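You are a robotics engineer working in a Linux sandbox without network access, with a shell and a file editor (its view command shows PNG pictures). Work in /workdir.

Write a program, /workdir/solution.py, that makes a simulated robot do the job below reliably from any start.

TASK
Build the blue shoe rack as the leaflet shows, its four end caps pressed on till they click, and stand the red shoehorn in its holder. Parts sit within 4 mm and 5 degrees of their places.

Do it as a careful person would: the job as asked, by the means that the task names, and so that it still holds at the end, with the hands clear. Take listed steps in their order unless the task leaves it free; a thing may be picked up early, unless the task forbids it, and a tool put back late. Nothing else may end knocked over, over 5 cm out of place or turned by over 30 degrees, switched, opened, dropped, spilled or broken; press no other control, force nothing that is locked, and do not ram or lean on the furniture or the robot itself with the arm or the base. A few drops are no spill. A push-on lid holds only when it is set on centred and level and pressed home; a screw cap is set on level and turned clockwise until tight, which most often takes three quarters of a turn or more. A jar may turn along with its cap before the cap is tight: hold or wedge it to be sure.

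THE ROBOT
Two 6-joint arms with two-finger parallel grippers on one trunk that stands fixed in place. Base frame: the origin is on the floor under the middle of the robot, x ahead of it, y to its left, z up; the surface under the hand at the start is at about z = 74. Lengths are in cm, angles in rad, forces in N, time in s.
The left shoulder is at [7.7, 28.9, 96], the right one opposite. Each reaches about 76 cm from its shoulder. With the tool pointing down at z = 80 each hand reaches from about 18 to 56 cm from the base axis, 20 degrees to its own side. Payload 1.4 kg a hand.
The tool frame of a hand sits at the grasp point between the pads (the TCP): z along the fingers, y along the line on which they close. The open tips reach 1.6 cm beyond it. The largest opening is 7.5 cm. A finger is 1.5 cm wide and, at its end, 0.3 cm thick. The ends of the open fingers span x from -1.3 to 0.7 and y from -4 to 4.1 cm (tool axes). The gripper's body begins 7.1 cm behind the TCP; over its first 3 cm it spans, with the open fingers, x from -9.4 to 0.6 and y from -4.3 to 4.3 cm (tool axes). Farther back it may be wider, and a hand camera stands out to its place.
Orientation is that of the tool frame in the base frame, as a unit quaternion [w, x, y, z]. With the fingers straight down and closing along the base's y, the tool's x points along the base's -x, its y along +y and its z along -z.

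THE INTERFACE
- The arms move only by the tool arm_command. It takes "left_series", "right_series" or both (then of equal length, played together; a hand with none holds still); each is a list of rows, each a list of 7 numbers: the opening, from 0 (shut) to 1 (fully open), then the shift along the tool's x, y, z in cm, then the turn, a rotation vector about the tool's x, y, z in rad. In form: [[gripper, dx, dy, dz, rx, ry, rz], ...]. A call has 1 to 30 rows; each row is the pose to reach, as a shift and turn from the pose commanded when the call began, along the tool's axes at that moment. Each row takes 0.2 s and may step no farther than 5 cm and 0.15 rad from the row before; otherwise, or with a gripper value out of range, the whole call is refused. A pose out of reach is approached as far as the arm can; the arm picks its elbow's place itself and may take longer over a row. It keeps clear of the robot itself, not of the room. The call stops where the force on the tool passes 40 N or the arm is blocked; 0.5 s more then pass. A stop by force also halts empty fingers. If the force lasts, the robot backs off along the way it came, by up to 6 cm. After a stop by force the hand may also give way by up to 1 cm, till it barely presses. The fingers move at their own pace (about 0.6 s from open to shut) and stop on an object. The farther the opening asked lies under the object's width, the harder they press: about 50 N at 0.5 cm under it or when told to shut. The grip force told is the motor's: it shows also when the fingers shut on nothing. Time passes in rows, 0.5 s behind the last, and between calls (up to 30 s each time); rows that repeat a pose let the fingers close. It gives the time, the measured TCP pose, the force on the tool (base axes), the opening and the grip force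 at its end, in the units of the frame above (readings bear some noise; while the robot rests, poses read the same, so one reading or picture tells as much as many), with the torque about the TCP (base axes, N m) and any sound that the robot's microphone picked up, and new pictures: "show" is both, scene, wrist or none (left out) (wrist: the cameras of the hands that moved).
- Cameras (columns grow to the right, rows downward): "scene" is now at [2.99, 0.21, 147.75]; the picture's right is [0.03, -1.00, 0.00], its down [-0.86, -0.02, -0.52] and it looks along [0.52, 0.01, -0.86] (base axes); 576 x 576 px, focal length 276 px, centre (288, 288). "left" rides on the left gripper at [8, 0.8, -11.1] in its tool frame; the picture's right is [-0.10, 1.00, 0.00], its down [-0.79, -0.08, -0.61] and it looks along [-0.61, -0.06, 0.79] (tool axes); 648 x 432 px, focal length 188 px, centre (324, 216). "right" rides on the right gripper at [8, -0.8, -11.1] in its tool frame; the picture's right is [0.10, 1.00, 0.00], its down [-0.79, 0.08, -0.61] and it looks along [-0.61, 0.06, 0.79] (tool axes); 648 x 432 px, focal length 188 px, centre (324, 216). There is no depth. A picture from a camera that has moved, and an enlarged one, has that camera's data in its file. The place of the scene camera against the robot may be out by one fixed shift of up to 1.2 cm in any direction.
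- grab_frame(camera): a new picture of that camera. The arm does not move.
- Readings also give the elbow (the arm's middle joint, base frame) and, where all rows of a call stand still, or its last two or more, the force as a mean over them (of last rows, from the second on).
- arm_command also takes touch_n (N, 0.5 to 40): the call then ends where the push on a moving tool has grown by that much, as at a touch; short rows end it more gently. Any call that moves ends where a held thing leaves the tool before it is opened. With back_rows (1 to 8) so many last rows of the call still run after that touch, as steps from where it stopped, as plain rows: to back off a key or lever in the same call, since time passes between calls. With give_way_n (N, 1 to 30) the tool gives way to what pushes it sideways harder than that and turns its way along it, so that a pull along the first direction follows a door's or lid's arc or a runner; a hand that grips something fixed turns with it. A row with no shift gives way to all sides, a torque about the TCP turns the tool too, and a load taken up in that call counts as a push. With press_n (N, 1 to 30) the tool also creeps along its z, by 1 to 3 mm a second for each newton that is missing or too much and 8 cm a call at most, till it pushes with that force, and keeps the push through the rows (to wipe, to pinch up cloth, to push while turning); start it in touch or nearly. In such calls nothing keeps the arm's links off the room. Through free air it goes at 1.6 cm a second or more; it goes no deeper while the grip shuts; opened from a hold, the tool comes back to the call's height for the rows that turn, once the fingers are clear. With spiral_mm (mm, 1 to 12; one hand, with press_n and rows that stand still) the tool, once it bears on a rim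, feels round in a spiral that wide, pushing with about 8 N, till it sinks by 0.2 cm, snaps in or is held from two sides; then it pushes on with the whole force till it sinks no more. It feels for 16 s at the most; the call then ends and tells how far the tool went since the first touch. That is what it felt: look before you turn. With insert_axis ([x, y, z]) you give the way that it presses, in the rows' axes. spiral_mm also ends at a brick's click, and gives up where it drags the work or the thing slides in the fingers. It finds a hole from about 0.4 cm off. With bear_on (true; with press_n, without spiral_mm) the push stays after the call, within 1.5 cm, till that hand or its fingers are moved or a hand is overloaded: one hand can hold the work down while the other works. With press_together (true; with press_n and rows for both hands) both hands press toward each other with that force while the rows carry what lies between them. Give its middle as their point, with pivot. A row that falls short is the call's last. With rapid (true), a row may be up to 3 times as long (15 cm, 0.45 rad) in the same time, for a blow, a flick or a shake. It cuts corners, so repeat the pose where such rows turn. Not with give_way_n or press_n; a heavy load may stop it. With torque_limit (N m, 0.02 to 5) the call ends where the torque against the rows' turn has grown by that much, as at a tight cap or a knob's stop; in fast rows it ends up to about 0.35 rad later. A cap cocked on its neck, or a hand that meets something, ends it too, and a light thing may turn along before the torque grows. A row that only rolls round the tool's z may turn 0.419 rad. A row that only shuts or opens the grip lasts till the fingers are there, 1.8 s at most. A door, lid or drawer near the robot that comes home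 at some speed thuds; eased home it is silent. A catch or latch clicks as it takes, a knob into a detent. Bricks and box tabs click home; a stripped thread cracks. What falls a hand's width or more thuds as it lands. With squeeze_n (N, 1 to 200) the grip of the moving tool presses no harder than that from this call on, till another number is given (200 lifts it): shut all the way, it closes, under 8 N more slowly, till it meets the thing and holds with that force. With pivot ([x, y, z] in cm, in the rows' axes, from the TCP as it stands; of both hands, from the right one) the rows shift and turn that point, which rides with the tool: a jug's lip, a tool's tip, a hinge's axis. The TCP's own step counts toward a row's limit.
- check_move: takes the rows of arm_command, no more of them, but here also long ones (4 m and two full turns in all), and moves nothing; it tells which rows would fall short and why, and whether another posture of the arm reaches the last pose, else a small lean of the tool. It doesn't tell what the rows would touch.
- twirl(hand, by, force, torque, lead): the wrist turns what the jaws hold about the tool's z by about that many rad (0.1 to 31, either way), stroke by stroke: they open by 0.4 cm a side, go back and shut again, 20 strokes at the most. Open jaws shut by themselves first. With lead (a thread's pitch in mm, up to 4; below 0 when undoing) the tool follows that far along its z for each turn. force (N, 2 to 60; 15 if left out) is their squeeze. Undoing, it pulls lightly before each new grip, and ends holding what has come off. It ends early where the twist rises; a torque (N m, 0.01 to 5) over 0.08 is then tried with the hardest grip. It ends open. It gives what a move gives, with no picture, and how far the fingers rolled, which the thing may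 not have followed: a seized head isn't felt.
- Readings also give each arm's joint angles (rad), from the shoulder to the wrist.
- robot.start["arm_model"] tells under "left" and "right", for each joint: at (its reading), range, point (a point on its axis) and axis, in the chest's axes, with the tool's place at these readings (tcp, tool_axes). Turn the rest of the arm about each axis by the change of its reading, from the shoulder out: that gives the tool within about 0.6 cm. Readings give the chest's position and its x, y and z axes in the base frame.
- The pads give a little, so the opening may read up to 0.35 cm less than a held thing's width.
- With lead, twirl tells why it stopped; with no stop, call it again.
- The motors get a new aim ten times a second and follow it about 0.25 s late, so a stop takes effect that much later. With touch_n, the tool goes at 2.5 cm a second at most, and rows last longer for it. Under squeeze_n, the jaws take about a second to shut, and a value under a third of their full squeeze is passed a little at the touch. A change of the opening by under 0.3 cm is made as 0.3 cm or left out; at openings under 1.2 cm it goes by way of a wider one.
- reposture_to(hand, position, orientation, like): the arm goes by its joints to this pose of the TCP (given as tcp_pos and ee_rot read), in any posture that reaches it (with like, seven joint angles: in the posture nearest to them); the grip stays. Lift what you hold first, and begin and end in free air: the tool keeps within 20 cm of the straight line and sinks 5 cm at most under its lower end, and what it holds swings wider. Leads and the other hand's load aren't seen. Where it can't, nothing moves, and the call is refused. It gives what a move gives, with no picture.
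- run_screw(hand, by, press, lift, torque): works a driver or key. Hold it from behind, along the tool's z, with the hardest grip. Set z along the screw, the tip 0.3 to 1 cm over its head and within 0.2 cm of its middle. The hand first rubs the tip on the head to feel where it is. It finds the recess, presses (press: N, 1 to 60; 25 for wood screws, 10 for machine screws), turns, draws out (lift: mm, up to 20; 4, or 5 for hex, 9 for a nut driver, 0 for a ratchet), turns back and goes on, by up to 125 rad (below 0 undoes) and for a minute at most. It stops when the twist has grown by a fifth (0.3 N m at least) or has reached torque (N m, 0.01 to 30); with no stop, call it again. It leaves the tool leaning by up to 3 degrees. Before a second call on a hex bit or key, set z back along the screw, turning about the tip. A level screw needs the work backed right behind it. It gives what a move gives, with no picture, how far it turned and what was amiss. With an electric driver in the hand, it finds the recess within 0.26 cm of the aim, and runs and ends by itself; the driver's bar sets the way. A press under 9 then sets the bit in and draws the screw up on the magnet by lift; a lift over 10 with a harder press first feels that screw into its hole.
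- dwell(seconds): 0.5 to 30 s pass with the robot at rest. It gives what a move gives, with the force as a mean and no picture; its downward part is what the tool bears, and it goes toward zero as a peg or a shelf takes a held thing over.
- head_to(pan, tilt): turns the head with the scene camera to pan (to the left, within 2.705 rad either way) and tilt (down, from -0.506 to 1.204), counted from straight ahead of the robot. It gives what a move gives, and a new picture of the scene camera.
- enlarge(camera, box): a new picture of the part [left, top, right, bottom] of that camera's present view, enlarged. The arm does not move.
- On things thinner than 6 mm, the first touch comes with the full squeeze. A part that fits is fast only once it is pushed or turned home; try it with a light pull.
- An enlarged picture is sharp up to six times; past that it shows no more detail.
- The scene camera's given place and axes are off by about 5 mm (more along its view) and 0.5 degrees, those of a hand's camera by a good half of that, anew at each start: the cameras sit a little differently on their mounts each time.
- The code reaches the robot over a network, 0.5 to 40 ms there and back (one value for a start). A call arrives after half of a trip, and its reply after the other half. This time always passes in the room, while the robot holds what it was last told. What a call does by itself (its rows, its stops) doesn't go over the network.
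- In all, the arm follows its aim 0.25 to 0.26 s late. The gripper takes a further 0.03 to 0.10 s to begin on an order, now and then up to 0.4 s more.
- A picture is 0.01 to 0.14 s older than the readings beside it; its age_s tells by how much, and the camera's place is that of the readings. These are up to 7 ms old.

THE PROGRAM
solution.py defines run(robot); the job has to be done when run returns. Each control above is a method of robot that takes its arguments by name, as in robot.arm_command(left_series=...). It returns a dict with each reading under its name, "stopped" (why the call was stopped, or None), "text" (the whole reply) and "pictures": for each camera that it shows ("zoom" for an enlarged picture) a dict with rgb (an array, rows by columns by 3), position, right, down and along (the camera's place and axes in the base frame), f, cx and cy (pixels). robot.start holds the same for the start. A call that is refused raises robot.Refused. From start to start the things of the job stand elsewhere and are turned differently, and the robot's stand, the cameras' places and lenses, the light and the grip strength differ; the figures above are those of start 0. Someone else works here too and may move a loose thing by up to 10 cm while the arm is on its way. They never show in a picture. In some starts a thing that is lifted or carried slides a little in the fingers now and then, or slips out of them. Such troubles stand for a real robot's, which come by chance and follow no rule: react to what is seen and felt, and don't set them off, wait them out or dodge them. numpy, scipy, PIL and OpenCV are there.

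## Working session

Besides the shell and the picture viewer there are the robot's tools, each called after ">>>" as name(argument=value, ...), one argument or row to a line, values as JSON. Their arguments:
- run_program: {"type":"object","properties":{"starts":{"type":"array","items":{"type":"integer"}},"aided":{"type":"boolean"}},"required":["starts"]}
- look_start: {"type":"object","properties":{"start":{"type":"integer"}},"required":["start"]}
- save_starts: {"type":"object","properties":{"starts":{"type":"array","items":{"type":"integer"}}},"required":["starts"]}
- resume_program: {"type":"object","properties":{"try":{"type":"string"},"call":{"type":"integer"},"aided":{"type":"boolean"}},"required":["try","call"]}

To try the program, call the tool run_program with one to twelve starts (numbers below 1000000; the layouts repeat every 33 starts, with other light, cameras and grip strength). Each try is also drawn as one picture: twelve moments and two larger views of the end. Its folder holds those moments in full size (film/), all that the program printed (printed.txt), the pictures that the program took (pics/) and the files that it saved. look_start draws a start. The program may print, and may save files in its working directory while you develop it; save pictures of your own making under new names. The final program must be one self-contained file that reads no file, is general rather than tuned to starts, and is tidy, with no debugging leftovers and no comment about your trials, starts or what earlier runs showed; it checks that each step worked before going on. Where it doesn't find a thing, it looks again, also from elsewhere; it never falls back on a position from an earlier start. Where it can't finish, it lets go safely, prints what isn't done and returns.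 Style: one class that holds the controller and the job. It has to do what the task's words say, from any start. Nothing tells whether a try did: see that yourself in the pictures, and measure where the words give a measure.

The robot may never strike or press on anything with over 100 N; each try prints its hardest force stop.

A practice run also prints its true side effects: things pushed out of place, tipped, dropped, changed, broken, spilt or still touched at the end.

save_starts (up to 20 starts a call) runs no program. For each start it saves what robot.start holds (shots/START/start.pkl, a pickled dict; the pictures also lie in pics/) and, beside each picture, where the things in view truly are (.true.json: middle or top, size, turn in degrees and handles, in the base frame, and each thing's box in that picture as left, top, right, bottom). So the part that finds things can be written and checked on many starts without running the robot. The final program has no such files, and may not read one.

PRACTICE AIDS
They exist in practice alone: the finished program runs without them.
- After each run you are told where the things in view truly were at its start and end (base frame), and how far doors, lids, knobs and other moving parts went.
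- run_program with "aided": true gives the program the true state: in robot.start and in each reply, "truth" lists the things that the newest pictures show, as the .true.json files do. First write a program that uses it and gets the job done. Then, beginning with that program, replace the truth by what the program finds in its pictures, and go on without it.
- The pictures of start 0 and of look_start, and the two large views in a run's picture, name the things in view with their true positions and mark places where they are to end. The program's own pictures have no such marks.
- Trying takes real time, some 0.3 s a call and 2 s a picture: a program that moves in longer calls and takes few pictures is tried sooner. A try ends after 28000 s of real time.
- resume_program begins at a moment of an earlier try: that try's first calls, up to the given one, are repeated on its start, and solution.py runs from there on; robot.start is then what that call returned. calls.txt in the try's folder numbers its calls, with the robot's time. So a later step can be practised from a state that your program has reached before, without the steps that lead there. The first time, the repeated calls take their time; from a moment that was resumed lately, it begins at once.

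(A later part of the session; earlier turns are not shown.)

```bash
cd /workdir && cat src/f_job.py
```

```text
# ---------------------------------------------------------------- the job

TRIES = 8
Plan = namedtuple("Plan", "cost arm part grip goal")
Guess = namedtuple("Guess", "T spread views odds share evidence", defaults=(1, 0, -np.inf))


class Setback(Exception):
    """A step went wrong, and may be tried again after a new look at the table."""


def camera_pose(picture):
    axes = np.stack([picture[name] for name in ("right", "down", "along")], 1)
    return pose(picture["position"], Rotation.from_matrix(axes).as_matrix())


def obstacle(T, low, high):
    return Body(T, Shape("grey", [(low, high)], solids=[corners(low, high)]))


def cheapest(options):
    return min(options, key=lambda option: option.cost)


def likeliest(guesses):
    return max(guesses, key=lambda guess: guess.evidence)


class ShoeRack:
    """Controls the robot and does the job."""
    NUDGED = np.array([0.25, 0.25, 0, 0, 0, 0.015])
    LEANING = (0.08, 0.08, 0.03, 0.02, 0.07, 0.03)
    ROUGH = (1.0, 1.0, 0, 0, 0, 0.06)
    TOSSED = (0.8, 0.8, 0.4, 0.05, 0.05, 0.05)
    PERCHED = (0.3, 0.3, 0.15, 0.01, 0.01, 0.015)
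    BENT = (0.15, 0.15, 0.15, 0.012, 0.012, 0.012)
    SLID = np.array([0.15, 0.015, 0.15, 0.003, 0.06, 0.003])
    PRESS = 33
    LOOKOUTS = np.array([(55.0, -28), (50, -55), (68, -35), (35, -35), (58, -5), (50, 15), (68, 5), (55, 35), (32, 20)])
    WORK, WORK_RANGE = np.array([38.0, -6.0, -0.87]), np.array([4.0, 6.0, 0.35])

    def __init__(self, robot):
        self.robot, self.belief, self.reply = robot, Belief(), robot.start
        self.left, self.right = self.arms = [Arm(side, robot.start["arm_model"][side]) for side in ("left", "right")]
        self.head, self.lenses = self.belief.add(Body(np.eye(4)), (0.7, 0.7, 0.9, 0.009, 0.009, 0.009)), {}
        for arm in self.arms:
            self.belief.add(arm, Arm.SPREAD)
            self.belief.add(arm.camera, (0.25, 0.25, 0.25, 0.005, 0.005, 0.005))
            arm.take_readings(robot.start, self.belief)
            arm.aim = arm.read
            arm.camera.T = inv(arm.read) @ camera_pose(robot.start["pictures"][arm.side])
            self.lenses[arm] = View(robot.start["pictures"][arm.side], arm.camera)
        self.scenery = [obstacle(np.eye(4), (-20, -48, 0), (16.5, 48, 90))]
        self.steps, self.clicked, self.eyes = leaflet_steps(), False, [None]
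        self.seats = list(itertools.chain(*self.steps.values()))
        self.things, self.lost, self.trail, self.shunned, self.failures = [], {}, [], [], 0
        self.foot, self.tray, self.stand = self.holders = self.add(FOOT, BASES), self.add(TRAY), self.add(STAND)
        for y in TRAY_SLOTS:
            self.add(RAIL, RAILS, pose((0, y, 2.0)) @ LYING, self.tray, (0.02, 0.03, 0.05, 0.002, 0.002, 0))
        self.add(HORN, HORNS, flat(STAND_SLOTS[0], 0, STAND_FLOOR, -QUARTER), self.stand, self.LEANING)
        for x in STAND_SLOTS[1:]:
            self.add(POST, POSTS, pose((x, 0, STAND_FLOOR)), self.stand, (0.04, 0.04, 0.02, 0.004, 0.004, 0))
        for body in [*self.holders, *(self.add(seat.kind.shape, seat.kind) for seat in self.seats if seat.bearer is POSTS)]:
            self.lose(body)

    def add(self, shape, kind=None, T=np.eye(4), parent=None, spread=(0,) * 6):
        self.things.append(self.belief.add(Body(T, shape, parent, kind), spread))
        return self.things[-1]

    def lose(self, body, homes=()):
        """Marks a body to be looked for, first at some homes (parent, pose). A holder still counts as being in the way."""
        self.lost[body] = list(homes)
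        if body in self.things and body not in self.holders:
            self.things.remove(body)

    def regain(self, body):
        del self.lost[body]
        if body not in self.things:
            self.things.append(body)

    def loose(self, *kinds):
        return [thing for thing in self.things if thing.kind in kinds and thing not in self.seated(*kinds)]

    def seated(self, *kinds):
        return [seat.part for seat in self.seats if seat.part and seat.kind in kinds]

    def free_arms(self):
        return [arm for arm in self.arms if not arm.held]

    @staticmethod
    def need(condition, otherwise):
        if not condition:
            raise Setback(otherwise)

    # ------------------------------------------------------------ moving

    def command(self, arm, reads):
        """Sends the tool through poses, given as its readings should show them, and tells whether it got through."""
        rows = np.c_[np.full(len(reads), arm.opening / arm.WIDEST), gap(arm.aim, np.array(reads))]
        self.reply = reply = self.robot.arm_command(**{arm.side + "_series": rows.tolist()})
        arm.take_readings(reply, self.belief)
        stopped = reply["stopped"] or "out of reach" in reply["text"] and size(gap(arm.read, reads[-1])[:3]) > 2
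        arm.aim = arm.read if stopped else reads[-1]
        self.clicked |= bool(re.search("heard.*(snap|click)", reply["text"]))
        if arm.held and (arm.width < arm.held.kind.width - 0.45 or "left the tool" in str(reply["stopped"])):
            part, arm.held = arm.held, None
            part.put(part.world())
            self.lose(part, self.trail)
            self.set_fingers(arm, part.kind.opening)
            raise Setback("the %s slipped out of the fingers" % part.kind.name)
        return not stopped

    def follow(self, arm, poses, trust=1.0):
        """Sends the tool through true poses. Later moves make up for a share, trust, of what it ends up trailing by."""
        reads, stations = [arm.aim], arm.read_pose(np.array([*poses, poses[-1], poses[-1]]))
        self.need(size(gap(stations[-1], poses[-1])[:3]) < 12 and arm.inverse(poses[-1])[1] > -0.3, "a pose is out of reach")
        for read in stations:
            reads += between(reads[-1], read, 4.0, 0.12)
        arrived = all(self.command(arm, reads[k:k + 24]) for k in range(1, len(reads), 24))
        arm.allow_for_trailing(trust)
        return arrived

    def move(self, arm, T, pace=1.5, trust=1.0):
        """Moves the tool straight to a pose, by pace cm a row at most, and so slowly that the soft wrist keeps up."""
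        start = arm.true_pose(arm.aim)
        rows = np.abs(arm.inverse(T)[0] - arm.inverse(start)[0])[2:].max() / 0.022
        return self.follow(arm, between(start, T, min(pace, (size(gap(start, T)[:3]) + 0.1) / (rows + 0.1)), 0.06), trust)

    def settle(self, arm, T, within, points=((0, 0, 0),)):
        """Brings the tool to a pose exactly, so that some points of its frame miss their places by less than within.

        Friction makes each joint trail its command. It trails by about the same amount each time it arrives from
        the same side, so the tool comes from above with every joint, as it does when it goes on downward.
        """
        q, above = arm.inverse(np.array([T, raised(T, 1.3)]))[0]
        extra = np.sign(above - q + 0.003) * np.maximum(arm.PLAY - np.abs(above - q), 0)
        dip = (apply(T, points) - apply(arm.forward(q + extra), points))[:, 2].max()
        above = above + (above - q) * max(dip, 0) / 1.3
        back = above + extra - q
        way = arm.forward([above, *(q + share * back for share in (1, 1, 0.7, 0.45, 0.25, 0.1, 0))])
        near = size(gap(arm.T, T)[:3]) < 3 or self.move(arm, raised(T, 1.0))
        for _ in range(5):
            self.need(near and self.follow(arm, way, 0), "the %s hand met something" % arm.side)
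            miss = size((apply(arm.T, points) - apply(T, points)) * [1, 1, 0.3]).max()
            arm.allow_for_trailing(np.interp(miss, (0.12, 0.35), (0.4, 0.9)))
            if miss < within:
                break

    def travel(self, arm, q):
        """Takes the arm round all obstacles to the joint angles q, with the other arm parked."""
        other = self.arms[arm is self.left]
        if size((other.joints() - other.PARK) * other.STRIDE) > 6 and q is not arm.PARK:
            self.travel(other, other.PARK)
        room, joints = self.room(arm, [arm.held]), []
        routes = (room.path(arm, arm.joints(), q, arm.hand_balls(), berth) for berth in (2.2, 1.4, 0.8, 0.4, 0))
        route = next(filter(None, routes), None)
        self.need(route, "there is no free way for the %s arm" % arm.side)
        for a, b in chain(route):
            count = int(max(size((b - a) * arm.STRIDE) / 2.6, np.abs(b - a).sum() / 0.085)) + 3
            share = np.arange(1, count + 1) / count
            joints += [a + s * (b - a) for s in share - 0.06 * np.sin(2 * np.pi * share)]
        if not self.follow(arm, arm.forward(joints)):
            raise Setback("the %s arm was stopped on its way" % arm.side)

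    def go(self, arm, T):
        self.travel(arm, arm.inverse(T)[0])

    def park(self):
        for arm in self.arms:
            if size((arm.joints() - arm.PARK) * arm.STRIDE) > 6:
                self.travel(arm, arm.PARK)

    def set_fingers(self, arm, opening):
        arm.opening = opening
        self.command(arm, [arm.aim] * 5)

    def room(self, arm, without=(), imagined=(), tight=False):
        """What the arm has to keep clear of while the other one is parked. A step that keeps failing gets less margin."""
        other = self.arms[arm is self.left]
        balls = other.balls(other.PARK)
        bodies = [body for body in self.things if body not in without]
        least = Room.TIGHT if tight or self.failures > 2 else Room.ROOMY
        return Room(bodies + self.scenery + list(imagined), balls[balls[:, 3] > 1], least, self.shunned)

    # ------------------------------------------------------------ looking

    def screens(self, arm):
        """The bodies and the balls that may block the sight of an arm's camera, or else the head's."""
        balls = np.vstack([each.balls(each.joints()) for each in self.arms if each is not arm])
        return self.things + ([arm, *arm.fingers] if arm else []), balls

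    def view(self, arm=None, around=None, border=0.0):
        """A picture from an arm's camera, or else the head's, enlarged round some points if they are given."""
        name, lens = arm.side if arm else "scene", self.lenses[arm]
        if around is None:
            picture = self.robot.grab_frame(camera=name)["pictures"][name]
        else:
            pixels, depth = lens.project(np.reshape(around, (-1, 3)))
            half = ((np.ptp(pixels, axis=0) / 2 + border * lens.f / max(depth.min(), 3)) / lens.size).max()
            half = np.ceil(np.clip(half, 1 / 12, 1 / 2) * 72) / 72 * lens.size
            centre = np.clip((pixels.min(0) + pixels.max(0)) / 2, half, lens.size - half).round()
            picture = self.robot.enlarge(camera=name, box=np.r_[centre - half, centre + half].round().tolist())["pictures"]["zoom"]
        return View(picture, lens.camera, *self.screens(arm))

    def sees(self, arm, body):
        """Whether most of a body is in the sight of an arm's camera, or else the head's."""
        lens, (solids, balls) = self.lenses[arm], self.screens(arm)
        points = np.vstack([body.hull(), apply(body.world(), body.shape.balls[:, :3])])
        pixels, depth = lens.project(points)
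        covered = hidden(lens.camera.world()[:3, 3], points, [each for each in solids if body not in each.lineage()], balls)
        return (lens.shows(pixels) & (depth > 2) & ~covered).mean() > 0.5

    def closeups(self, body, border, eyes):
        return [self.view(arm, body.hull(), border) for arm in eyes if self.sees(arm, body)]

    def observe(self, views, targets, landmarks=()):
        """Fits the targets and landmarks to the views, and keeps the result if every target matches."""
        fit = Fit(self.belief, views, list(dict.fromkeys([*targets, *landmarks]))).solve(*targets)
        held = [arm.held for arm in self.arms]
        matched = all(fit.share(body) > (body.kind if body in held else body.shape).match for body in targets)
        fit.accept() if matched else fit.undo()
        return matched

    def family(self, body):
        """A body, and all that rides on it."""
        return [body] + [thing for thing in self.things if body in thing.lineage()[1:]]

    def weigh(self, body, guess, ground):
        """Fits a body near a guessed pose. Edges that are unduly hidden count against it, and so does a pose in which
        it would lie in the ground or float over it."""
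        shape = body.shape
        body.put(guess.T)
        self.belief.doubt(body, guess.spread, afresh=True)
        fit = Fit(self.belief, guess.views, [body] + [each for each in self.family(body)[1:] if each.kind is not RAILS])
        (fit if shape.colour == "grey" else fit.search()).refine()
        T, due = body.T, 0.4 * len(guess.views) * shape.weights(shape.outline(np.full(3, 99.0))).sum()
        fit.undo()
        if not ground.bears(shape, T):
            return guess._replace(share=0, evidence=-np.inf)
        return guess._replace(T=T, share=fit.share(weighted=True, least=due + 1), evidence=guess.odds * fit.evidence())

    def guesses(self, body, place, ray, views, ground):
        """The poses in which a body may lie that is seen along a ray at a place: there on the table, or nearer on other things."""
        shape = body.shape
        for roll, lift in itertools.product(shape.rolls, [0] if body in self.holders else np.arange(0, 4.5, 0.5)):
            for yaw in degrees(0, 360, 45 if shape is CAP and roll == QUARTER else 180)[1:]:
                T = shifted(place, lift * (ray / ray[2] - UP)) @ turned(2, yaw) @ shape.resting(roll)
                borne, odds = ground.let_down(shape, T), 1 - 0.08 * (roll != 0)
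                if not lift:
                    yield Guess(T, self.ROUGH, views, odds)
                elif abs(apply(borne, shape.middle)[2] - apply(T, shape.middle)[2] - lift) < min(0.9, lift - 0.2):
                    yield Guess(borne, self.TOSSED, views, 0.85 * odds)

    def shake(self, body, starts, ground):
        """The best of many fits near some guesses, as the faint outline of a steel rod lies beside strong glints and shadows."""
        shape, best = body.shape, starts[0]
        for k in range(200):
            if k < 100 or best.share > 0.6:
                start, scale = (starts[k % len(starts)], 1) if k < 100 else (best, Fit.rng.uniform(0.2, 1))
                T = moved(start.T, apply(start.T, shape.middle), scale * Fit.rng.normal(0, (0.7, 0.7, 0, 0, 0, 0.03)))
                T = ground.let_down(shape, T)
                spread = self.PERCHED if apply(T, shape.middle)[2] > TABLE + 1 else self.NUDGED
                best = likeliest([best, self.weigh(body, start._replace(T=T, spread=spread), ground)])
        return best._replace(share=(best.share - 0.1) * (best.evidence > 80))

    def candidates(self, body, view, eyes):
        """The best fit to close-ups at each place where a view hints at a body."""
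        shape, others = body.shape, [thing for thing in self.things if thing not in self.family(body)]
        ground = Room(others, exact=True)
        for place in Chart(view, others + self.scenery).places(shape, 4, Room(self.scenery)):
< truncated lines 273-585 >
...in meant:
            bearer = min(bearers, key=lambda each: size((self.foot.T @ each.T)[:2, 3] - point[:2]))
            actual.append(apply(bearer.part.world() @ inv(self.foot.T @ bearer.T), point))
        (ax, ay, _), (bx, by, _) = meant[-1] - meant[0], actual[-1] - actual[0]
        yaw = np.arctan2(ax * by - ay * bx, ax * bx + ay * by)
        return pose(T[:3, 3] + np.mean(actual - meant, 0), spin(2, yaw) @ T[:3, :3])

    def watch(self, arm, part):
        """Fits a part at its seat, and the rack, to pictures from both hands and the head."""
        joints = apply(part.world(), part.kind.joints)
        views = [self.view(arm), self.view(self.arms[arm is self.left], joints, 12)]
        views += [self.view(None, joint, 6) for joint in joints]
        if part.kind is not RAILS:
            views += [self.view(arm, joint, 3.5) for joint in joints]
        return self.observe(views, [self.foot, part], self.seated(POSTS, FRAMES))

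    def jolt(self, share):
        """Allows for the rack having been pushed or shaken."""
        self.belief.doubt(self.foot, share * self.NUDGED)
        for post in self.seated(POSTS):
            self.belief.doubt(post, share * np.array([0.01, 0.01, 0, 0.008, 0.008, 0]), post.world())
        for frame in self.seated(FRAMES):
            self.belief.doubt(frame, share * np.array([0.12, 0.12, 0, 0, 0, 0.008]))

    @staticmethod
    def miss(part, T, upward=1.0):
        """How far the points at which a part meets the rack are from where the pose T has them, at the most."""
        here, there = apply(part.world(), part.kind.joints), apply(T, part.kind.joints)
        return min(size((here - ends) * [1, 1, upward]).max() for ends in (there, there[::-1]))

    def sight(self, arm, part, slid):
        """Looks at a part at its seat, allowing for some sliding in the fingers, and for much more if it isn't found."""
        for share in (slid, 3):
            self.belief.doubt(part, share * self.SLID, arm.T)
            self.jolt(share)
            if self.watch(arm, part):
                return True
        return False

    def line_up(self, arm, over):
        """Brings the held part, by sight, to hover exactly at the mouth of its seat. over gives its pose at a height."""
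        part, kind = arm.held, arm.held.kind
        for slid in (1, 0.1, 0.1, 0.1, 0.1):
            self.need(self.sight(arm, part, slid), "the %s and its seat are not to be seen" % kind.name)
            hover = over(kind.depth + 0.35)
            miss = self.miss(part, hover, 0.3)
            if miss > kind.play:
                self.settle(arm, hover @ inv(part.T), kind.play, apply(part.T, kind.joints))
            if miss < 0.25:
                break
        self.need(miss < 0.8, "the %s cannot be lined up with its seat" % kind.name)

    def lower(self, arm, over):
        """Lowers the held part toward its seat until it meets something, and tells how deep it got."""
        part, kind = arm.held, arm.held.kind
        for depth in np.minimum((0.15 + kind.shove, 0.7 + kind.shove, 2.2, 3.2, np.inf), kind.depth):
            self.move(arm, over(kind.depth - depth) @ inv(part.T), 0.25, trust=0)
            reached = over(kind.depth)[2, 3] - part.world()[2, 3]
            allowed = 0.15 if arm.force[2] > 22 * kind.shove else kind.shove * (1 + 0.3 * depth)
            if depth == kind.depth or depth - reached > allowed:
                return reached

    def shows_inside(self, arm, over):
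        """Whether the cameras show every joint of the held part well inside its seat."""
        part, kind = arm.held, arm.held.kind
        seen = self.sight(arm, part, 0.6)
        return seen and self.miss(part, over(0), 0) < 0.5 and self.miss(part, over(0)) < kind.depth - kind.caught

    def insert(self, arm, seat):
        """Sets the held part lightly on its seat, again and again until it sinks in."""
        part, kind = arm.held, arm.held.kind
        upright = self.place_of(seat)
        offset = inv(upright) @ self.best_turn(arm, upright @ kind.release)

        def over(height):
            return raised(self.place_of(seat) @ offset, height)

        self.go(arm, over(kind.rise) @ inv(part.T))
        for _ in range(12):
            self.line_up(arm, over)
            if self.lower(arm, over) > kind.caught and self.shows_inside(arm, over) or self.clicked:
                return
            self.move(arm, raised(arm.T, over(kind.depth + 1.2)[2, 3] - part.world()[2, 3]), 0.8, trust=0)
            self.settle(arm, over(kind.depth + 0.6) @ inv(part.T), 0.3)
        raise Setback("the %s would not go into its seat" % kind.name)

    def press(self, arm):
        """Presses straight down, harder and harder, until something clicks or the force is reached.

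        The arm bends aside under the load, so each push is aimed against what it has strayed so far.
        """
        start, against = arm.T, np.zeros(6)
        for depth in np.arange(0.4, 7.5, 0.4):
            self.follow(arm, [raised(start @ step(against), -depth)], trust=0)
            level = raised(start, arm.T[2, 3] - start[2, 3])
            if self.clicked or arm.force[2] > self.PRESS or self.reply["stopped"] or size(gap(start, arm.T)[:3]) > 1.8:
                break
            against = (against - 0.7 * gap(level, arm.T)) * (depth + 0.8) / (depth + 0.4)
        self.move(arm, raised(level, 0.2), 0.6, trust=0)

    def press_from_above(self, arm, cap):
        """Presses on the top of a cap with the tips of the shut fingers."""
        self.set_fingers(arm, 0)
        touch = pose(apply(cap.world(), (0, 0, CAP_HEIGHT)), arm.T[:3, :3]) @ pose((-0.4, 0, -1.65))
        self.settle(arm, raised(touch, 0.4), 0.2)
        self.press(arm)
        self.move(arm, arm.T @ BACK_OFF)

    def fetch(self, kind, goal):
        """Picks up a loose part of a kind with a grip that suits the goal, by way of the table if need be."""
        for bearable in (9, 10, 10, 10, 99, 99):
            ranks = {part: self.backwardness(part, goal) for part in self.loose(kind)}
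            self.need(ranks, "no %s is to be seen" % kind.name)
            plans = (self.next_move([part for part in ranks if ranks[part] == rank], goal, bearable)
                     for rank in sorted(set(ranks.values())))
            plan = next((plan for plan in plans if plan.arm), None)
            self.need(plan, "no %s is within reach" % kind.name)
            if plan.goal is goal:
                self.pick(plan)
                return plan.arm
            self.shift(plan)
        raise Setback("no %s can be brought to its seat" % kind.name)

    def sits(self, part, seat):
        return self.miss(part, self.place_of(seat)) < 0.35

    def fit_part(self, seat):
        """Takes a loose part to a seat of the rack, and checks that it sits there."""
        kind = seat.kind
        arm = next((arm for arm in self.arms if arm.held), None) or self.fetch(kind, self.place_of(seat) @ kind.release)
        part, self.clicked = arm.held, False
        self.trail.append((self.foot, inv(self.foot.T) @ self.place_of(seat)))
        self.insert(arm, seat)
        if kind is CAPS and not self.clicked:
            self.press(arm)
        self.let_go(arm, self.foot)
        self.check_seat(arm, part, seat)
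        for _ in range(3):
            if kind is CAPS and not self.clicked:
                self.press_from_above(arm, part)
                self.check_seat(arm, part, seat)
        self.need(self.clicked if kind is CAPS else self.sits(part, seat), "the %s does not sit" % kind.name)
        return part

    def check_seat(self, arm, part, seat):
        """Finds a part that has been let go at its seat."""
        part.put(self.place_of(seat), self.foot)
        self.belief.doubt(part, (0.1, 0.1, 0.2, 0.01, 0.01, 0.01), afresh=True)
        if part.kind is HORNS:
            self.belief.doubt(part, self.LEANING, part.world())
        self.jolt(1)
        if not self.watch(arm, part):
            self.jolt(4)
            if not self.watch(arm, part) and not self.clicked:
                self.lose(part, self.trail)
                raise Setback("the %s is not at its seat" % part.kind.name)

    # ------------------------------------------------------------ the steps

    def skeleton(self, T, *kinds):
        """The foot with its parts of some kinds, as they would stand if it lay at the pose T."""
        return [Body(T, FOOT)] + [Body(place, kind.shape) for kind in kinds for place in self.places_for(kind, T)]

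    def places_for(self, kind, T):
        return [T @ seat.T for seat in self.seats if seat.kind is kind]

    def foot_goals(self, middle, spread):
        """Poses for the foot round a middle (x, y, yaw), the best first, each with the small parts that are in its way."""
        offsets = np.array(list(itertools.product(np.linspace(-1.5, 1.5, 15), repeat=3)))
        offsets = offsets[size(offsets) < 1.6]
        x, y, yaw = (middle + offsets * spread).T
        goals, small = flat(x, y, TABLE, yaw), self.loose(FRAMES, CAPS)
        points, radii = apply(goals, FOOT.balls[:, :3]), FOOT.balls[:, 3]
        fixed = Room([body for body in self.things if body not in [self.foot, *small]] + self.scenery)
        space = (fixed.distance(points) - radii).min(1)
        outside = [np.maximum(np.abs(apply(inv(goals), part.hull())[..., :2]) - [14.8, 11.2], 0) for part in small]
        in_way = np.array([np.minimum(size(out).min(1), (Room([part]).distance(points) - radii).min(1)) < 2
                           for part, out in zip(small, outside)]).reshape(-1, len(goals))
        ranks = size(offsets) ** 2 + 1.5 * in_way.sum(0) + np.maximum(4 - space, 0)
        return [(goals[k], list(itertools.compress(small, in_way[:, k]))) for k in np.argsort(ranks) if space[k] > 1.5][:25]

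    def foot_plans(self):
        """Moves that bring the foot toward the work place: it is turned in two stages if need be, and its way is cleared first."""
        work = flat(*self.WORK[:2], TABLE, self.WORK[2])
        halfway = self.WORK + (0, 0, yaw_of(inv(work) @ self.foot.T) / 2)
        for middle, spread in ((self.WORK, self.WORK_RANGE), (halfway, self.WORK_RANGE * (2.5, 2, 1))):
            for goal, blockers in self.foot_goals(middle, spread):
                plan = self.plans(self.foot, [goal], without=blockers)[0]
                if plan.arm and blockers:
                    plan = self.clear_away(blockers[0], goal if middle is self.WORK else work, Body(goal, FOOT))
                if plan.arm:
                    yield plan

    def place_foot(self, allowed):
        """Brings the foot to where both arms reach all its seats, unless it is no farther from there than allowed."""
        for limit in [allowed] + [1.8] * 10:
            offset = np.r_[self.foot.T[:2, 3] - self.WORK[:2], wrap(yaw_of(self.foot.T) - self.WORK[2])]
            if size(offset / self.WORK_RANGE) < limit:
                return
            plan = next(self.foot_plans(), None)
            self.need(plan or limit < 1.8, "the foot cannot be brought within reach")
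            if plan:
                self.shift(plan)
        raise Setback("the foot does not stay within reach")

    def clear_away(self, part, T, *imagined):
        """A plan that lays a frame or a cap where it is handy for a rack at the pose T."""
        rack = self.skeleton(T, POSTS, *[FRAMES] * (part.kind is CAPS))
        return self.stopover(part, self.places_for(part.kind, T), [*rack, *imagined])

    def make_way(self):
        """Moves frames and caps that the growing rack would make hard to reach, and rights those that have fallen over."""
        for part in self.loose(FRAMES, CAPS):
            rack = self.skeleton(self.foot.T, POSTS, *[FRAMES] * (part.kind is CAPS))
            hindered = self.handiness(part, rack, self.loose(POSTS)) > max(self.handiness(part) + 1.2, 2)
            if part in self.things and (hindered or part.shape.roll_in(part.world())):
                plan = self.clear_away(part, self.foot.T)
                if plan.arm:
                    self.shift(plan)

    def open_steps(self):
        return [name for name, seats in self.steps.items() if not all(seat.part for seat in seats)]

    def advance(self):
        """Fills the farthest empty seat of the first step that is not done."""
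        seats = [seat for seat in self.steps[self.open_steps()[0]] if not seat.part]
        kind = seats[0].kind
        for arm in self.arms:
            if arm.held and arm.held.kind is not kind:
                self.put_away(arm)
                self.review()
        if not self.seated(RAILS):
            self.place_foot(1.8)
        if kind is POSTS and not self.seated(POSTS) and self.failures < 4:
            self.make_way()
        seat = max(seats, key=lambda seat: size(self.place_of(seat)[:3, 3] - self.arms[kind is not RAILS].base))
        present = [part for part in self.loose(kind) if kind is not CAPS and part.parent is self.foot and self.sits(part, seat)]
        seat.part = present[0] if present else self.fit_part(seat)

    def recover(self):
        """Lays down what is better gripped anew, and has a new look at everything."""
        for arm in self.arms:
            if arm.held and arm.held.kind in (BASES, FRAMES, CAPS, RAILS, POSTS)[:3 if self.failures < 3 else 5]:
                self.put_away(arm)
        self.review()

    def attempt(self, action, *arguments):
        """Tries an action until it works."""
        for self.failures in range(TRIES):
            try:
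                if self.failures:
                    self.recover()
                return action(*arguments)
            except Setback as setback:
                print("Setback:", setback)
                if self.failures == TRIES - 1:
                    raise

    def assemble(self):
        """Works through the leaflet, and looks the rack over after each of its steps."""
        for _ in range(2 * len(self.seats)):
            before = self.open_steps()
            self.attempt(self.advance)
            if self.open_steps() != before:
                self.attempt(self.review)
            if not self.open_steps():
                return
        raise Setback("parts keep leaving their seats")

    def give_up(self, reason):
        """Lets go safely, takes the hands clear, and tells what is not done."""
        print("Stopped because %s. Not done: %s." % (reason, ", ".join(self.open_steps()) or "the last check"))
        for arm in self.arms:
            with contextlib.suppress(Setback, self.robot.Refused):
                if arm.held:
                    self.put_away(arm)
        with contextlib.suppress(Setback, self.robot.Refused):
            self.park()

    def work(self):
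        try:
            self.get_ready()
            self.attempt(self.survey)
            self.attempt(self.place_foot, 1.2)
            self.assemble()
        except (Setback, self.robot.Refused) as trouble:
            self.give_up(trouble)


def run(robot):
    ShoeRack(robot).work()
```

```bash
cd /workdir && sed -n 270,590p src/f_job.py
```

```text
        shape, others = body.shape, [thing for thing in self.things if thing not in self.family(body)]
        ground = Room(others, exact=True)
        for place in Chart(view, others + self.scenery).places(shape, 4, Room(self.scenery)):
            body.put(ground.let_down(shape, place @ shape.resting(shape.rolls[0])))
            views = self.closeups(body, 5, eyes)
            for each in views:
                each.left_out = each.silhouette([thing for thing in others if thing.shape is shape], 0.1)
            guesses = list(self.guesses(body, place, view.camera.world()[:3, 3] - body.middle(), views, ground))
            if shape.colour == "grey":
                yield self.shake(body, guesses, ground)
            else:
                yield likeliest(self.weigh(body, guess, ground) for guess in guesses)

    def find(self, body, view, eyes):
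        """Searches a view of the table for a body."""
        best = Guess(body.world(), self.ROUGH, [])
        for guess in self.candidates(body, view, eyes):
            if guess.share > body.shape.match:
                best = likeliest([best, guess])
            if guess.share > 0.76:
                break
        body.put(best.T)
        self.belief.doubt(body, best.spread, afresh=True)
        return self.observe(best.views, [body], [each for each in self.family(body) if each.kind is not RAILS])

    def find_at_home(self, part, eyes):
        for part.parent, part.T in self.lost[part]:
            self.belief.doubt(part, np.hypot(self.LEANING, (0, 0, 0.6, 0, 0, 0)), part.world(), afresh=True)
            if self.observe(self.closeups(part, 3, eyes), [part], [part.parent]):
                return True
        return False

    def scan(self, arm, bodies):
        """Looks for lost bodies with an arm's camera, or else the head's, the largest first."""
        view, eyes, missed = self.view(arm), list(dict.fromkeys([*self.eyes, arm])), []
        landmarks = [body for body in self.holders if arm and body not in self.lost and self.sees(arm, body)]
        if landmarks:
            self.observe([view], landmarks[:1], landmarks)
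        for body in sorted(bodies, key=lambda body: -body.shape.radius):
            if self.find_at_home(body, eyes) or body.shape not in missed and self.find(body, view, eyes):
                self.regain(body)
            else:
                missed += [FRAME, CAP] if body is self.foot else [body.shape]

    def overlook(self, arm, point):
        """Takes an arm's camera to where it looks down on a point of the table."""
        heading = np.arctan2(*(point[:2] - arm.base[:2])[::-1])
        tools = np.array([tool((*(point[:2] - back * np.array([np.cos(yaw), np.sin(yaw)])), TABLE + 25), yaw, tilt)
                          for yaw in heading + np.radians([0, -20, 20]) for back in (12, 6, 18, 26) for tilt in (0, 0.3)])
        costs = self.room(arm).strain(arm, tools, arm.opening)
        if np.isfinite(costs).any():
            self.go(arm, tools[costs.argmin()])

    def get_ready(self):
        """Turns the head to the table, raises the arms out of its view, and learns how the hands' cameras sit."""
        picture = self.robot.head_to(pan=0.0, tilt=0.95)["pictures"]["scene"]
        self.head.T, self.lenses[None] = camera_pose(picture), View(picture, self.head)
        for arm in self.arms:
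            self.move(arm, raised(arm.T, max(0, TABLE + 30 - arm.T[2, 3])), 3)
        self.park()
        for arm in self.arms:
            self.observe([self.view(arm, np.vstack([finger.hull()[:4] for finger in arm.fingers]), 2)], arm.fingers)

    def surroundings(self):
        """The wall on the right, the leaflet, and the space of the things to the left of the rails."""
        view = self.view()
        chart = Chart(view, self.things)
        edge = chart.leaflet()
        sheet = self.belief.add(Body(edge @ turned(1, 0.56), LEAFLET))
        self.belief.doubt(sheet, (1.5, 2.5, 0, 0, 0.04, 0.06), edge)
        fit = Fit(self.belief, [view], [sheet]).solve(sheet)
        leaflet = Body(sheet.T, LEAFLET)
        fit.undo()
        return [obstacle(chart.wall(self.stand.hull()[:, 1].min()), (-60, -30, 0), (60, 0.5, 100)),
                leaflet if fit.share() > LEAFLET.match else sheet,
                obstacle(flat(45, self.tray.hull()[:, 1].max() + 6, TABLE), (-30, 0, 0), (50, 40, 18))]

    def survey(self):
        """Finds the holders, what stands round them and the small parts, and learns how the arms' readings err."""
        self.scan(None, [body for body in self.holders if body in self.lost])
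        self.need(self.lost.keys().isdisjoint(self.holders), "the foot, the rails or the posts are not to be seen")
        self.scenery[1:] = self.surroundings()
        self.scan(None, self.lost)
        for arm, holder in zip(self.arms, (self.tray, self.stand)):
            for target in (self.foot, holder):
                self.overlook(arm, target.middle())
                self.observe([self.view(arm)], [target], [self.foot, holder, *self.loose(FRAMES)])
        self.eyes = [None, *self.arms]
        if self.lost:
            self.review()

    def inspect(self):
        """Checks that the parts built in so far are still at their seats."""
        seats = [seat for seat in self.seats if seat.part and seat.kind is not CAPS]
        rack = [self.foot] + [seat.part for seat in seats]
        self.jolt(1)
        views = [self.view(arm, np.vstack([body.hull() for body in rack]), 2) for arm in self.eyes if self.sees(arm, self.foot)]
        fit = Fit(self.belief, views, rack).solve(self.foot)
        fit.undo()
        for seat in seats:
            if fit.share(self.foot) > FOOT.match and fit.share(seat.part) < 0.55 * seat.part.shape.match:
                self.lose(seat.part, [(self.foot, seat.T)])
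                seat.part = None

    def review(self):
        """Parks the arms, checks that all things are where they were, and searches for those that are not."""
        self.park()
        for body in [thing for thing in self.things if thing.parent is None and thing not in self.lost]:
            self.belief.doubt(body, self.NUDGED)
            if not self.observe(self.closeups(body, 4, [None]), [body]):
                self.belief.doubt(body, 2 * self.NUDGED)
                views = self.closeups(body, 4, self.eyes)
                if views and not self.observe(views, [body]):
                    self.lose(body)
        if self.foot not in self.lost:
            self.inspect()
        for arm in (None, self.right, self.left):
            if self.lost:
                self.scan(arm, self.lost)
        for point in self.LOOKOUTS:
            arm = self.arms[int(point[1] < 0)]
            if self.lost and not arm.held:
                self.overlook(arm, point)
                self.scan(arm, self.lost)

    # ------------------------------------------------------------ planning

    def plans(self, part, goals, imagined=(), without=()):
        """For each goal pose, the cheapest way for one arm to take the part there with one grip."""
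        kind, best = part.kind, [Plan(np.inf, None, part, None, goal) for goal in goals]
        for arm in self.free_arms():
            room = self.room(arm, [part, *without], imagined)
            costs, tools = room.stances(arm, kind, part.world(), kind.opening)
            costs = costs + kind.costs
            for k, goal in enumerate(goals if np.isfinite(costs).any() else ()):
                total = costs + room.stances(arm, kind, goal, kind.slack, costs < costs.min() + 8)[0]
                if total.min() < best[k].cost:
                    best[k] = Plan(total.min(), arm, part, inv(part.world()) @ tools[total.argmin()], goal)
        return best

    def handiness(self, part, imagined=(), without=()):
        """The least cost at which an arm could take hold of the part."""
        kind, rooms = part.kind, {arm: self.room(arm, [part, *without], imagined) for arm in self.arms}
        return min((room.stances(arm, kind, part.world(), kind.opening)[0] + kind.costs).min() for arm, room in rooms.items())

    def free_spots(self, part, roll, count, imagined=()):
        """Poses in which the part, tipped by roll, could lie on the table with room round it, the handiest first."""
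        yaws = [0.0] if part.kind is CAPS and not roll else degrees(0, 340, 20)
        x, y, yaw = (grid.ravel() for grid in np.meshgrid(np.arange(25, 62, 2.0), np.arange(-48, 40, 2.0), yaws))
        spots = flat(x, y, TABLE, yaw) @ part.shape.resting(roll)
        points = apply(spots, part.shape.balls[:, :3])
        room = Room([body for body in self.things if body is not part] + self.scenery + list(imagined))
        space = (room.distance(points) - part.shape.balls[:, 3]).min(1)
        ranks = np.hypot(x - 34, y + 28) / 10 + np.maximum(6 - space, 0)
        ranks[(space < 1.8) | (points[..., 0].min(1) < 24)] = np.inf
        chosen = []
        while len(chosen) < count and np.isfinite(ranks.min()):
            k = ranks.argmin()
            chosen.append(spots[k])
            ranks[(np.hypot(x - x[k], y - y[k]) < 7) & (yaw == yaw[k])] = np.inf
        return np.reshape(chosen, (-1, 4, 4))

    def stopover(self, part, goals, imagined=(), righting=True):
        """The cheapest plan that lays the part down where it can go on to one of the goals, or at least is handier.

        Its cost includes that of going on. A part that has fallen over is let go so tipped that it falls back by one face,
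        or else is laid where there is more room for that.
        """
        shape, roll = part.shape, part.shape.roll_in(part.world())
        fallen = np.sign(roll) * (0 in shape.rolls)
        tip = fallen * righting
        fall = inv(shape.resting(roll - tip)) @ shape.resting(roll - tip * QUARTER)
        spots = raised(self.free_spots(part, roll - tip, 150 if tip else 60, imagined), 0.45 * abs(tip))
        best, wanted = Plan(np.inf, None, part, None, None), np.inf if fallen else self.handiness(part) - 5
        for plan in sorted(self.plans(part, spots), key=lambda plan: plan.cost)[:60]:
            if plan.cost < best.cost:
                ghost = Body(plan.goal @ fall, shape, kind=part.kind)
                onward = cheapest(self.plans(ghost, goals, imagined, [part])).cost
                if onward > 7 and wanted > 0:
                    handiness = self.handiness(ghost, imagined, [part])
                    onward = min(onward, 6 + handiness) if handiness < wanted else onward
                if plan.cost + onward < best.cost - 0.5:
                    best = plan._replace(cost=plan.cost + onward)
        return self.stopover(part, goals, imagined, False) if tip and not best.arm else best

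    def next_move(self, parts, goal, bearable):
        """A plan that takes one of some parts to the goal or, if that costs more than is bearable, to a stopover."""
        plan = cheapest(self.plans(part, [goal])[0] for part in parts)
        if plan.cost > bearable and parts[0].parent not in (self.tray, self.stand):
            plan = cheapest([plan._replace(cost=1.5 * plan.cost)] + [self.stopover(part, [goal]) for part in parts])
        return plan

    def backwardness(self, part, goal):
        """Parts at the goal are taken first, then those that lie about, and last those on which another lies."""
        if part.parent not in (self.tray, self.stand):
            return int(self.miss(part, goal) > 3)
        strays = Room([other for other in self.loose(part.kind) if not other.parent])
        return 2 + int(strays.distance(apply(part.world(), part.shape.balls[:, :3])).min() < 1.2)

    # ------------------------------------------------------------ handling

    def spot(self, arm, part):
        """Fits a part that is to be picked up, and its holder, to the picture of the hand's camera.

        In the hand's shadow a part may show no colour, so one of the tries goes by edges alone.
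        """
        root, view = part.lineage()[-1], self.view(arm)
        for view.coloured in (True, False, True):
            if self.observe([view], [root if root is self.tray else part], [root] + [self.tray] * (part.kind is RAILS)):
                return
            self.belief.doubt(arm, self.BENT, arm.T @ pose(-Arm.TIP))
            self.belief.doubt(part, self.BENT)
            self.belief.doubt(root, self.NUDGED)
        raise Setback("the %s is not where it was" % part.kind.name)

    def grasp(self, plan):
        """Brings the fingers from above a part round it, steered by the hand's camera, and shuts them."""
        arm, part, kind = plan.arm, plan.part, plan.part.kind
        self.belief.doubt(part.lineage()[-1], self.NUDGED)
        if kind is HORNS:
            self.belief.doubt(part, self.LEANING, part.world())
        for _ in range(3):
            self.spot(arm, part)
            miss = size(gap(arm.T, part.world() @ plan.grip @ BACK_OFF)[:3])
            self.settle(arm, part.world() @ plan.grip @ BACK_OFF, 0.2)
            if miss < 1:
                break
        self.need(self.move(arm, raised(part.world() @ plan.grip, 0.15)), "the hand was stopped at the %s" % kind.name)
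        self.spot(arm, part)
        if size(gap(arm.T, part.world() @ plan.grip)[:3]) > 0.22:
            self.settle(arm, part.world() @ plan.grip, 0.15)
        self.set_fingers(arm, 0)
        self.need(abs(arm.width - kind.width) < 0.6, "the fingers missed the %s" % kind.name)

    def pick(self, plan):
        """Takes hold of a part and lifts it."""
        arm, part, kind = plan.arm, plan.part, plan.part.kind
        arm.opening, above = kind.opening, part.world() @ plan.grip @ BACK_OFF
        self.trail = [(part.parent, part.T)] if part.parent else []
        self.go(arm, above)
        try:
            self.grasp(plan)
        except Setback:
            self.shunned.append(above @ inv(BACK_OFF))
            self.set_fingers(arm, kind.opening)
            self.move(arm, above)
            self.lose(part, self.trail)
            raise
        arm.held = part
        self.belief.attach(part, arm)
        miss = gap(np.eye(4), part.T @ plan.grip)
        part.T = step(miss * [1, 0, 1, 0, 1, 0]) @ inv(plan.grip)
        self.belief.doubt(part, (0.03, 0.05, 0.03, 0.015, 0.01, 0.015), arm.T)
        self.need(self.move(arm, raised(arm.T, kind.rise)), "the %s could not be lifted" % kind.name)

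    def let_go(self, arm, parent):
        part, arm.held = arm.held, None
        self.set_fingers(arm, part.kind.slack)
        self.belief.attach(part, parent)
        self.move(arm, arm.T @ BACK_OFF)

    def best_turn(self, arm, goal):
        """The goal pose of the held part, turned so that the arm reaches it best."""
        part = arm.held
        goals = goal @ part.kind.turns
        costs = self.room(arm, [part], tight=True).station(arm, part.kind, goals @ inv(part.T), part.kind.slack)
        if not np.isfinite(costs).any():
            self.put_away(arm)
            raise Setback("the %s needs a new grip" % part.kind.name)
        return goals[costs.argmin()]

    def set_down(self, arm, goal):
        """Lays the held part on the table at a pose."""
        part, goal = arm.held, self.best_turn(arm, goal)
        self.go(arm, raised(goal, part.kind.rise) @ inv(part.T))
        self.belief.doubt(part, self.SLID, arm.T)
        self.observe([self.view(arm)], [part])
        self.move(arm, raised(goal, 1.2) @ inv(part.T))
        self.move(arm, raised(goal, 0.05) @ inv(part.T), 0.5, trust=0)
        self.let_go(arm, None)
        part.put(goal)
        self.belief.doubt(part, (0.5, 0.5, 0, 0, 0, 0.03), afresh=True)
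        lying = raised(part.shape.resting(part.shape.roll_in(goal)), TABLE)
        if size(goal[2, 2:] - lying[2, 2:]) > 0.02 or not self.observe([self.view(arm)], [part]):
            self.lose(part)

    def shift(self, plan):
        """Moves a part to another place on the table."""
        self.pick(plan)
        self.belief.doubt(plan.part, (0.1, 0.1, 0.1, 0.05, 0.03, 0.02), plan.arm.T)
        self.observe([self.view(plan.arm)], [plan.part])
        self.set_down(plan.arm, plan.goal)
        if plan.part in self.lost:
            self.review()

    def put_away(self, arm):
        """Lays the held part on any free spot that the arm reaches with its present grip, to be looked at anew."""
        part, room = arm.held, self.room(arm, [arm.held])
        for roll, drop in itertools.product((*part.shape.rolls, 0), (0.0, 0.7)):
            spots = raised(self.free_spots(part, roll, 200), drop)[:, None] @ part.kind.turns[None, ::1 if part.kind is CAPS else 3]
            costs = room.station(arm, part.kind, spots @ inv(part.T), part.kind.slack)
            if np.isfinite(costs).any():
                self.set_down(arm, spots.reshape(-1, 4, 4)[costs.argmin()])
                return self.lose(part)
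        raise Setback("there is no room to lay the %s down" % part.kind.name)

    # ------------------------------------------------------------ fitting parts to the rack

    def place_of(self, seat):
        """The pose of a seat in the room, moved along with the parts that bear it."""
        T = self.foot.T @ seat.T
        bearers = [each for each in self.seats if each.kind is seat.bearer and each.part]
        if not bearers:
            return T
        meant, actual = apply(raised(T, seat.kind.depth), seat.kind.joints), []
        for point in meant:
            bearer = min(bearers, key=lambda each: size((self.foot.T @ each.T)[:2, 3] - point[:2]))
            actual.append(apply(bearer.part.world() @ inv(self.foot.T @ bearer.T), point))
        (ax, ay, _), (bx, by, _) = meant[-1] - meant[0], actual[-1] - actual[0]
        yaw = np.arctan2(ax * by - ay * bx, ax * bx + ay * by)
        return pose(T[:3, 3] + np.mean(actual - meant, 0), spin(2, yaw) @ T[:3, :3])
```

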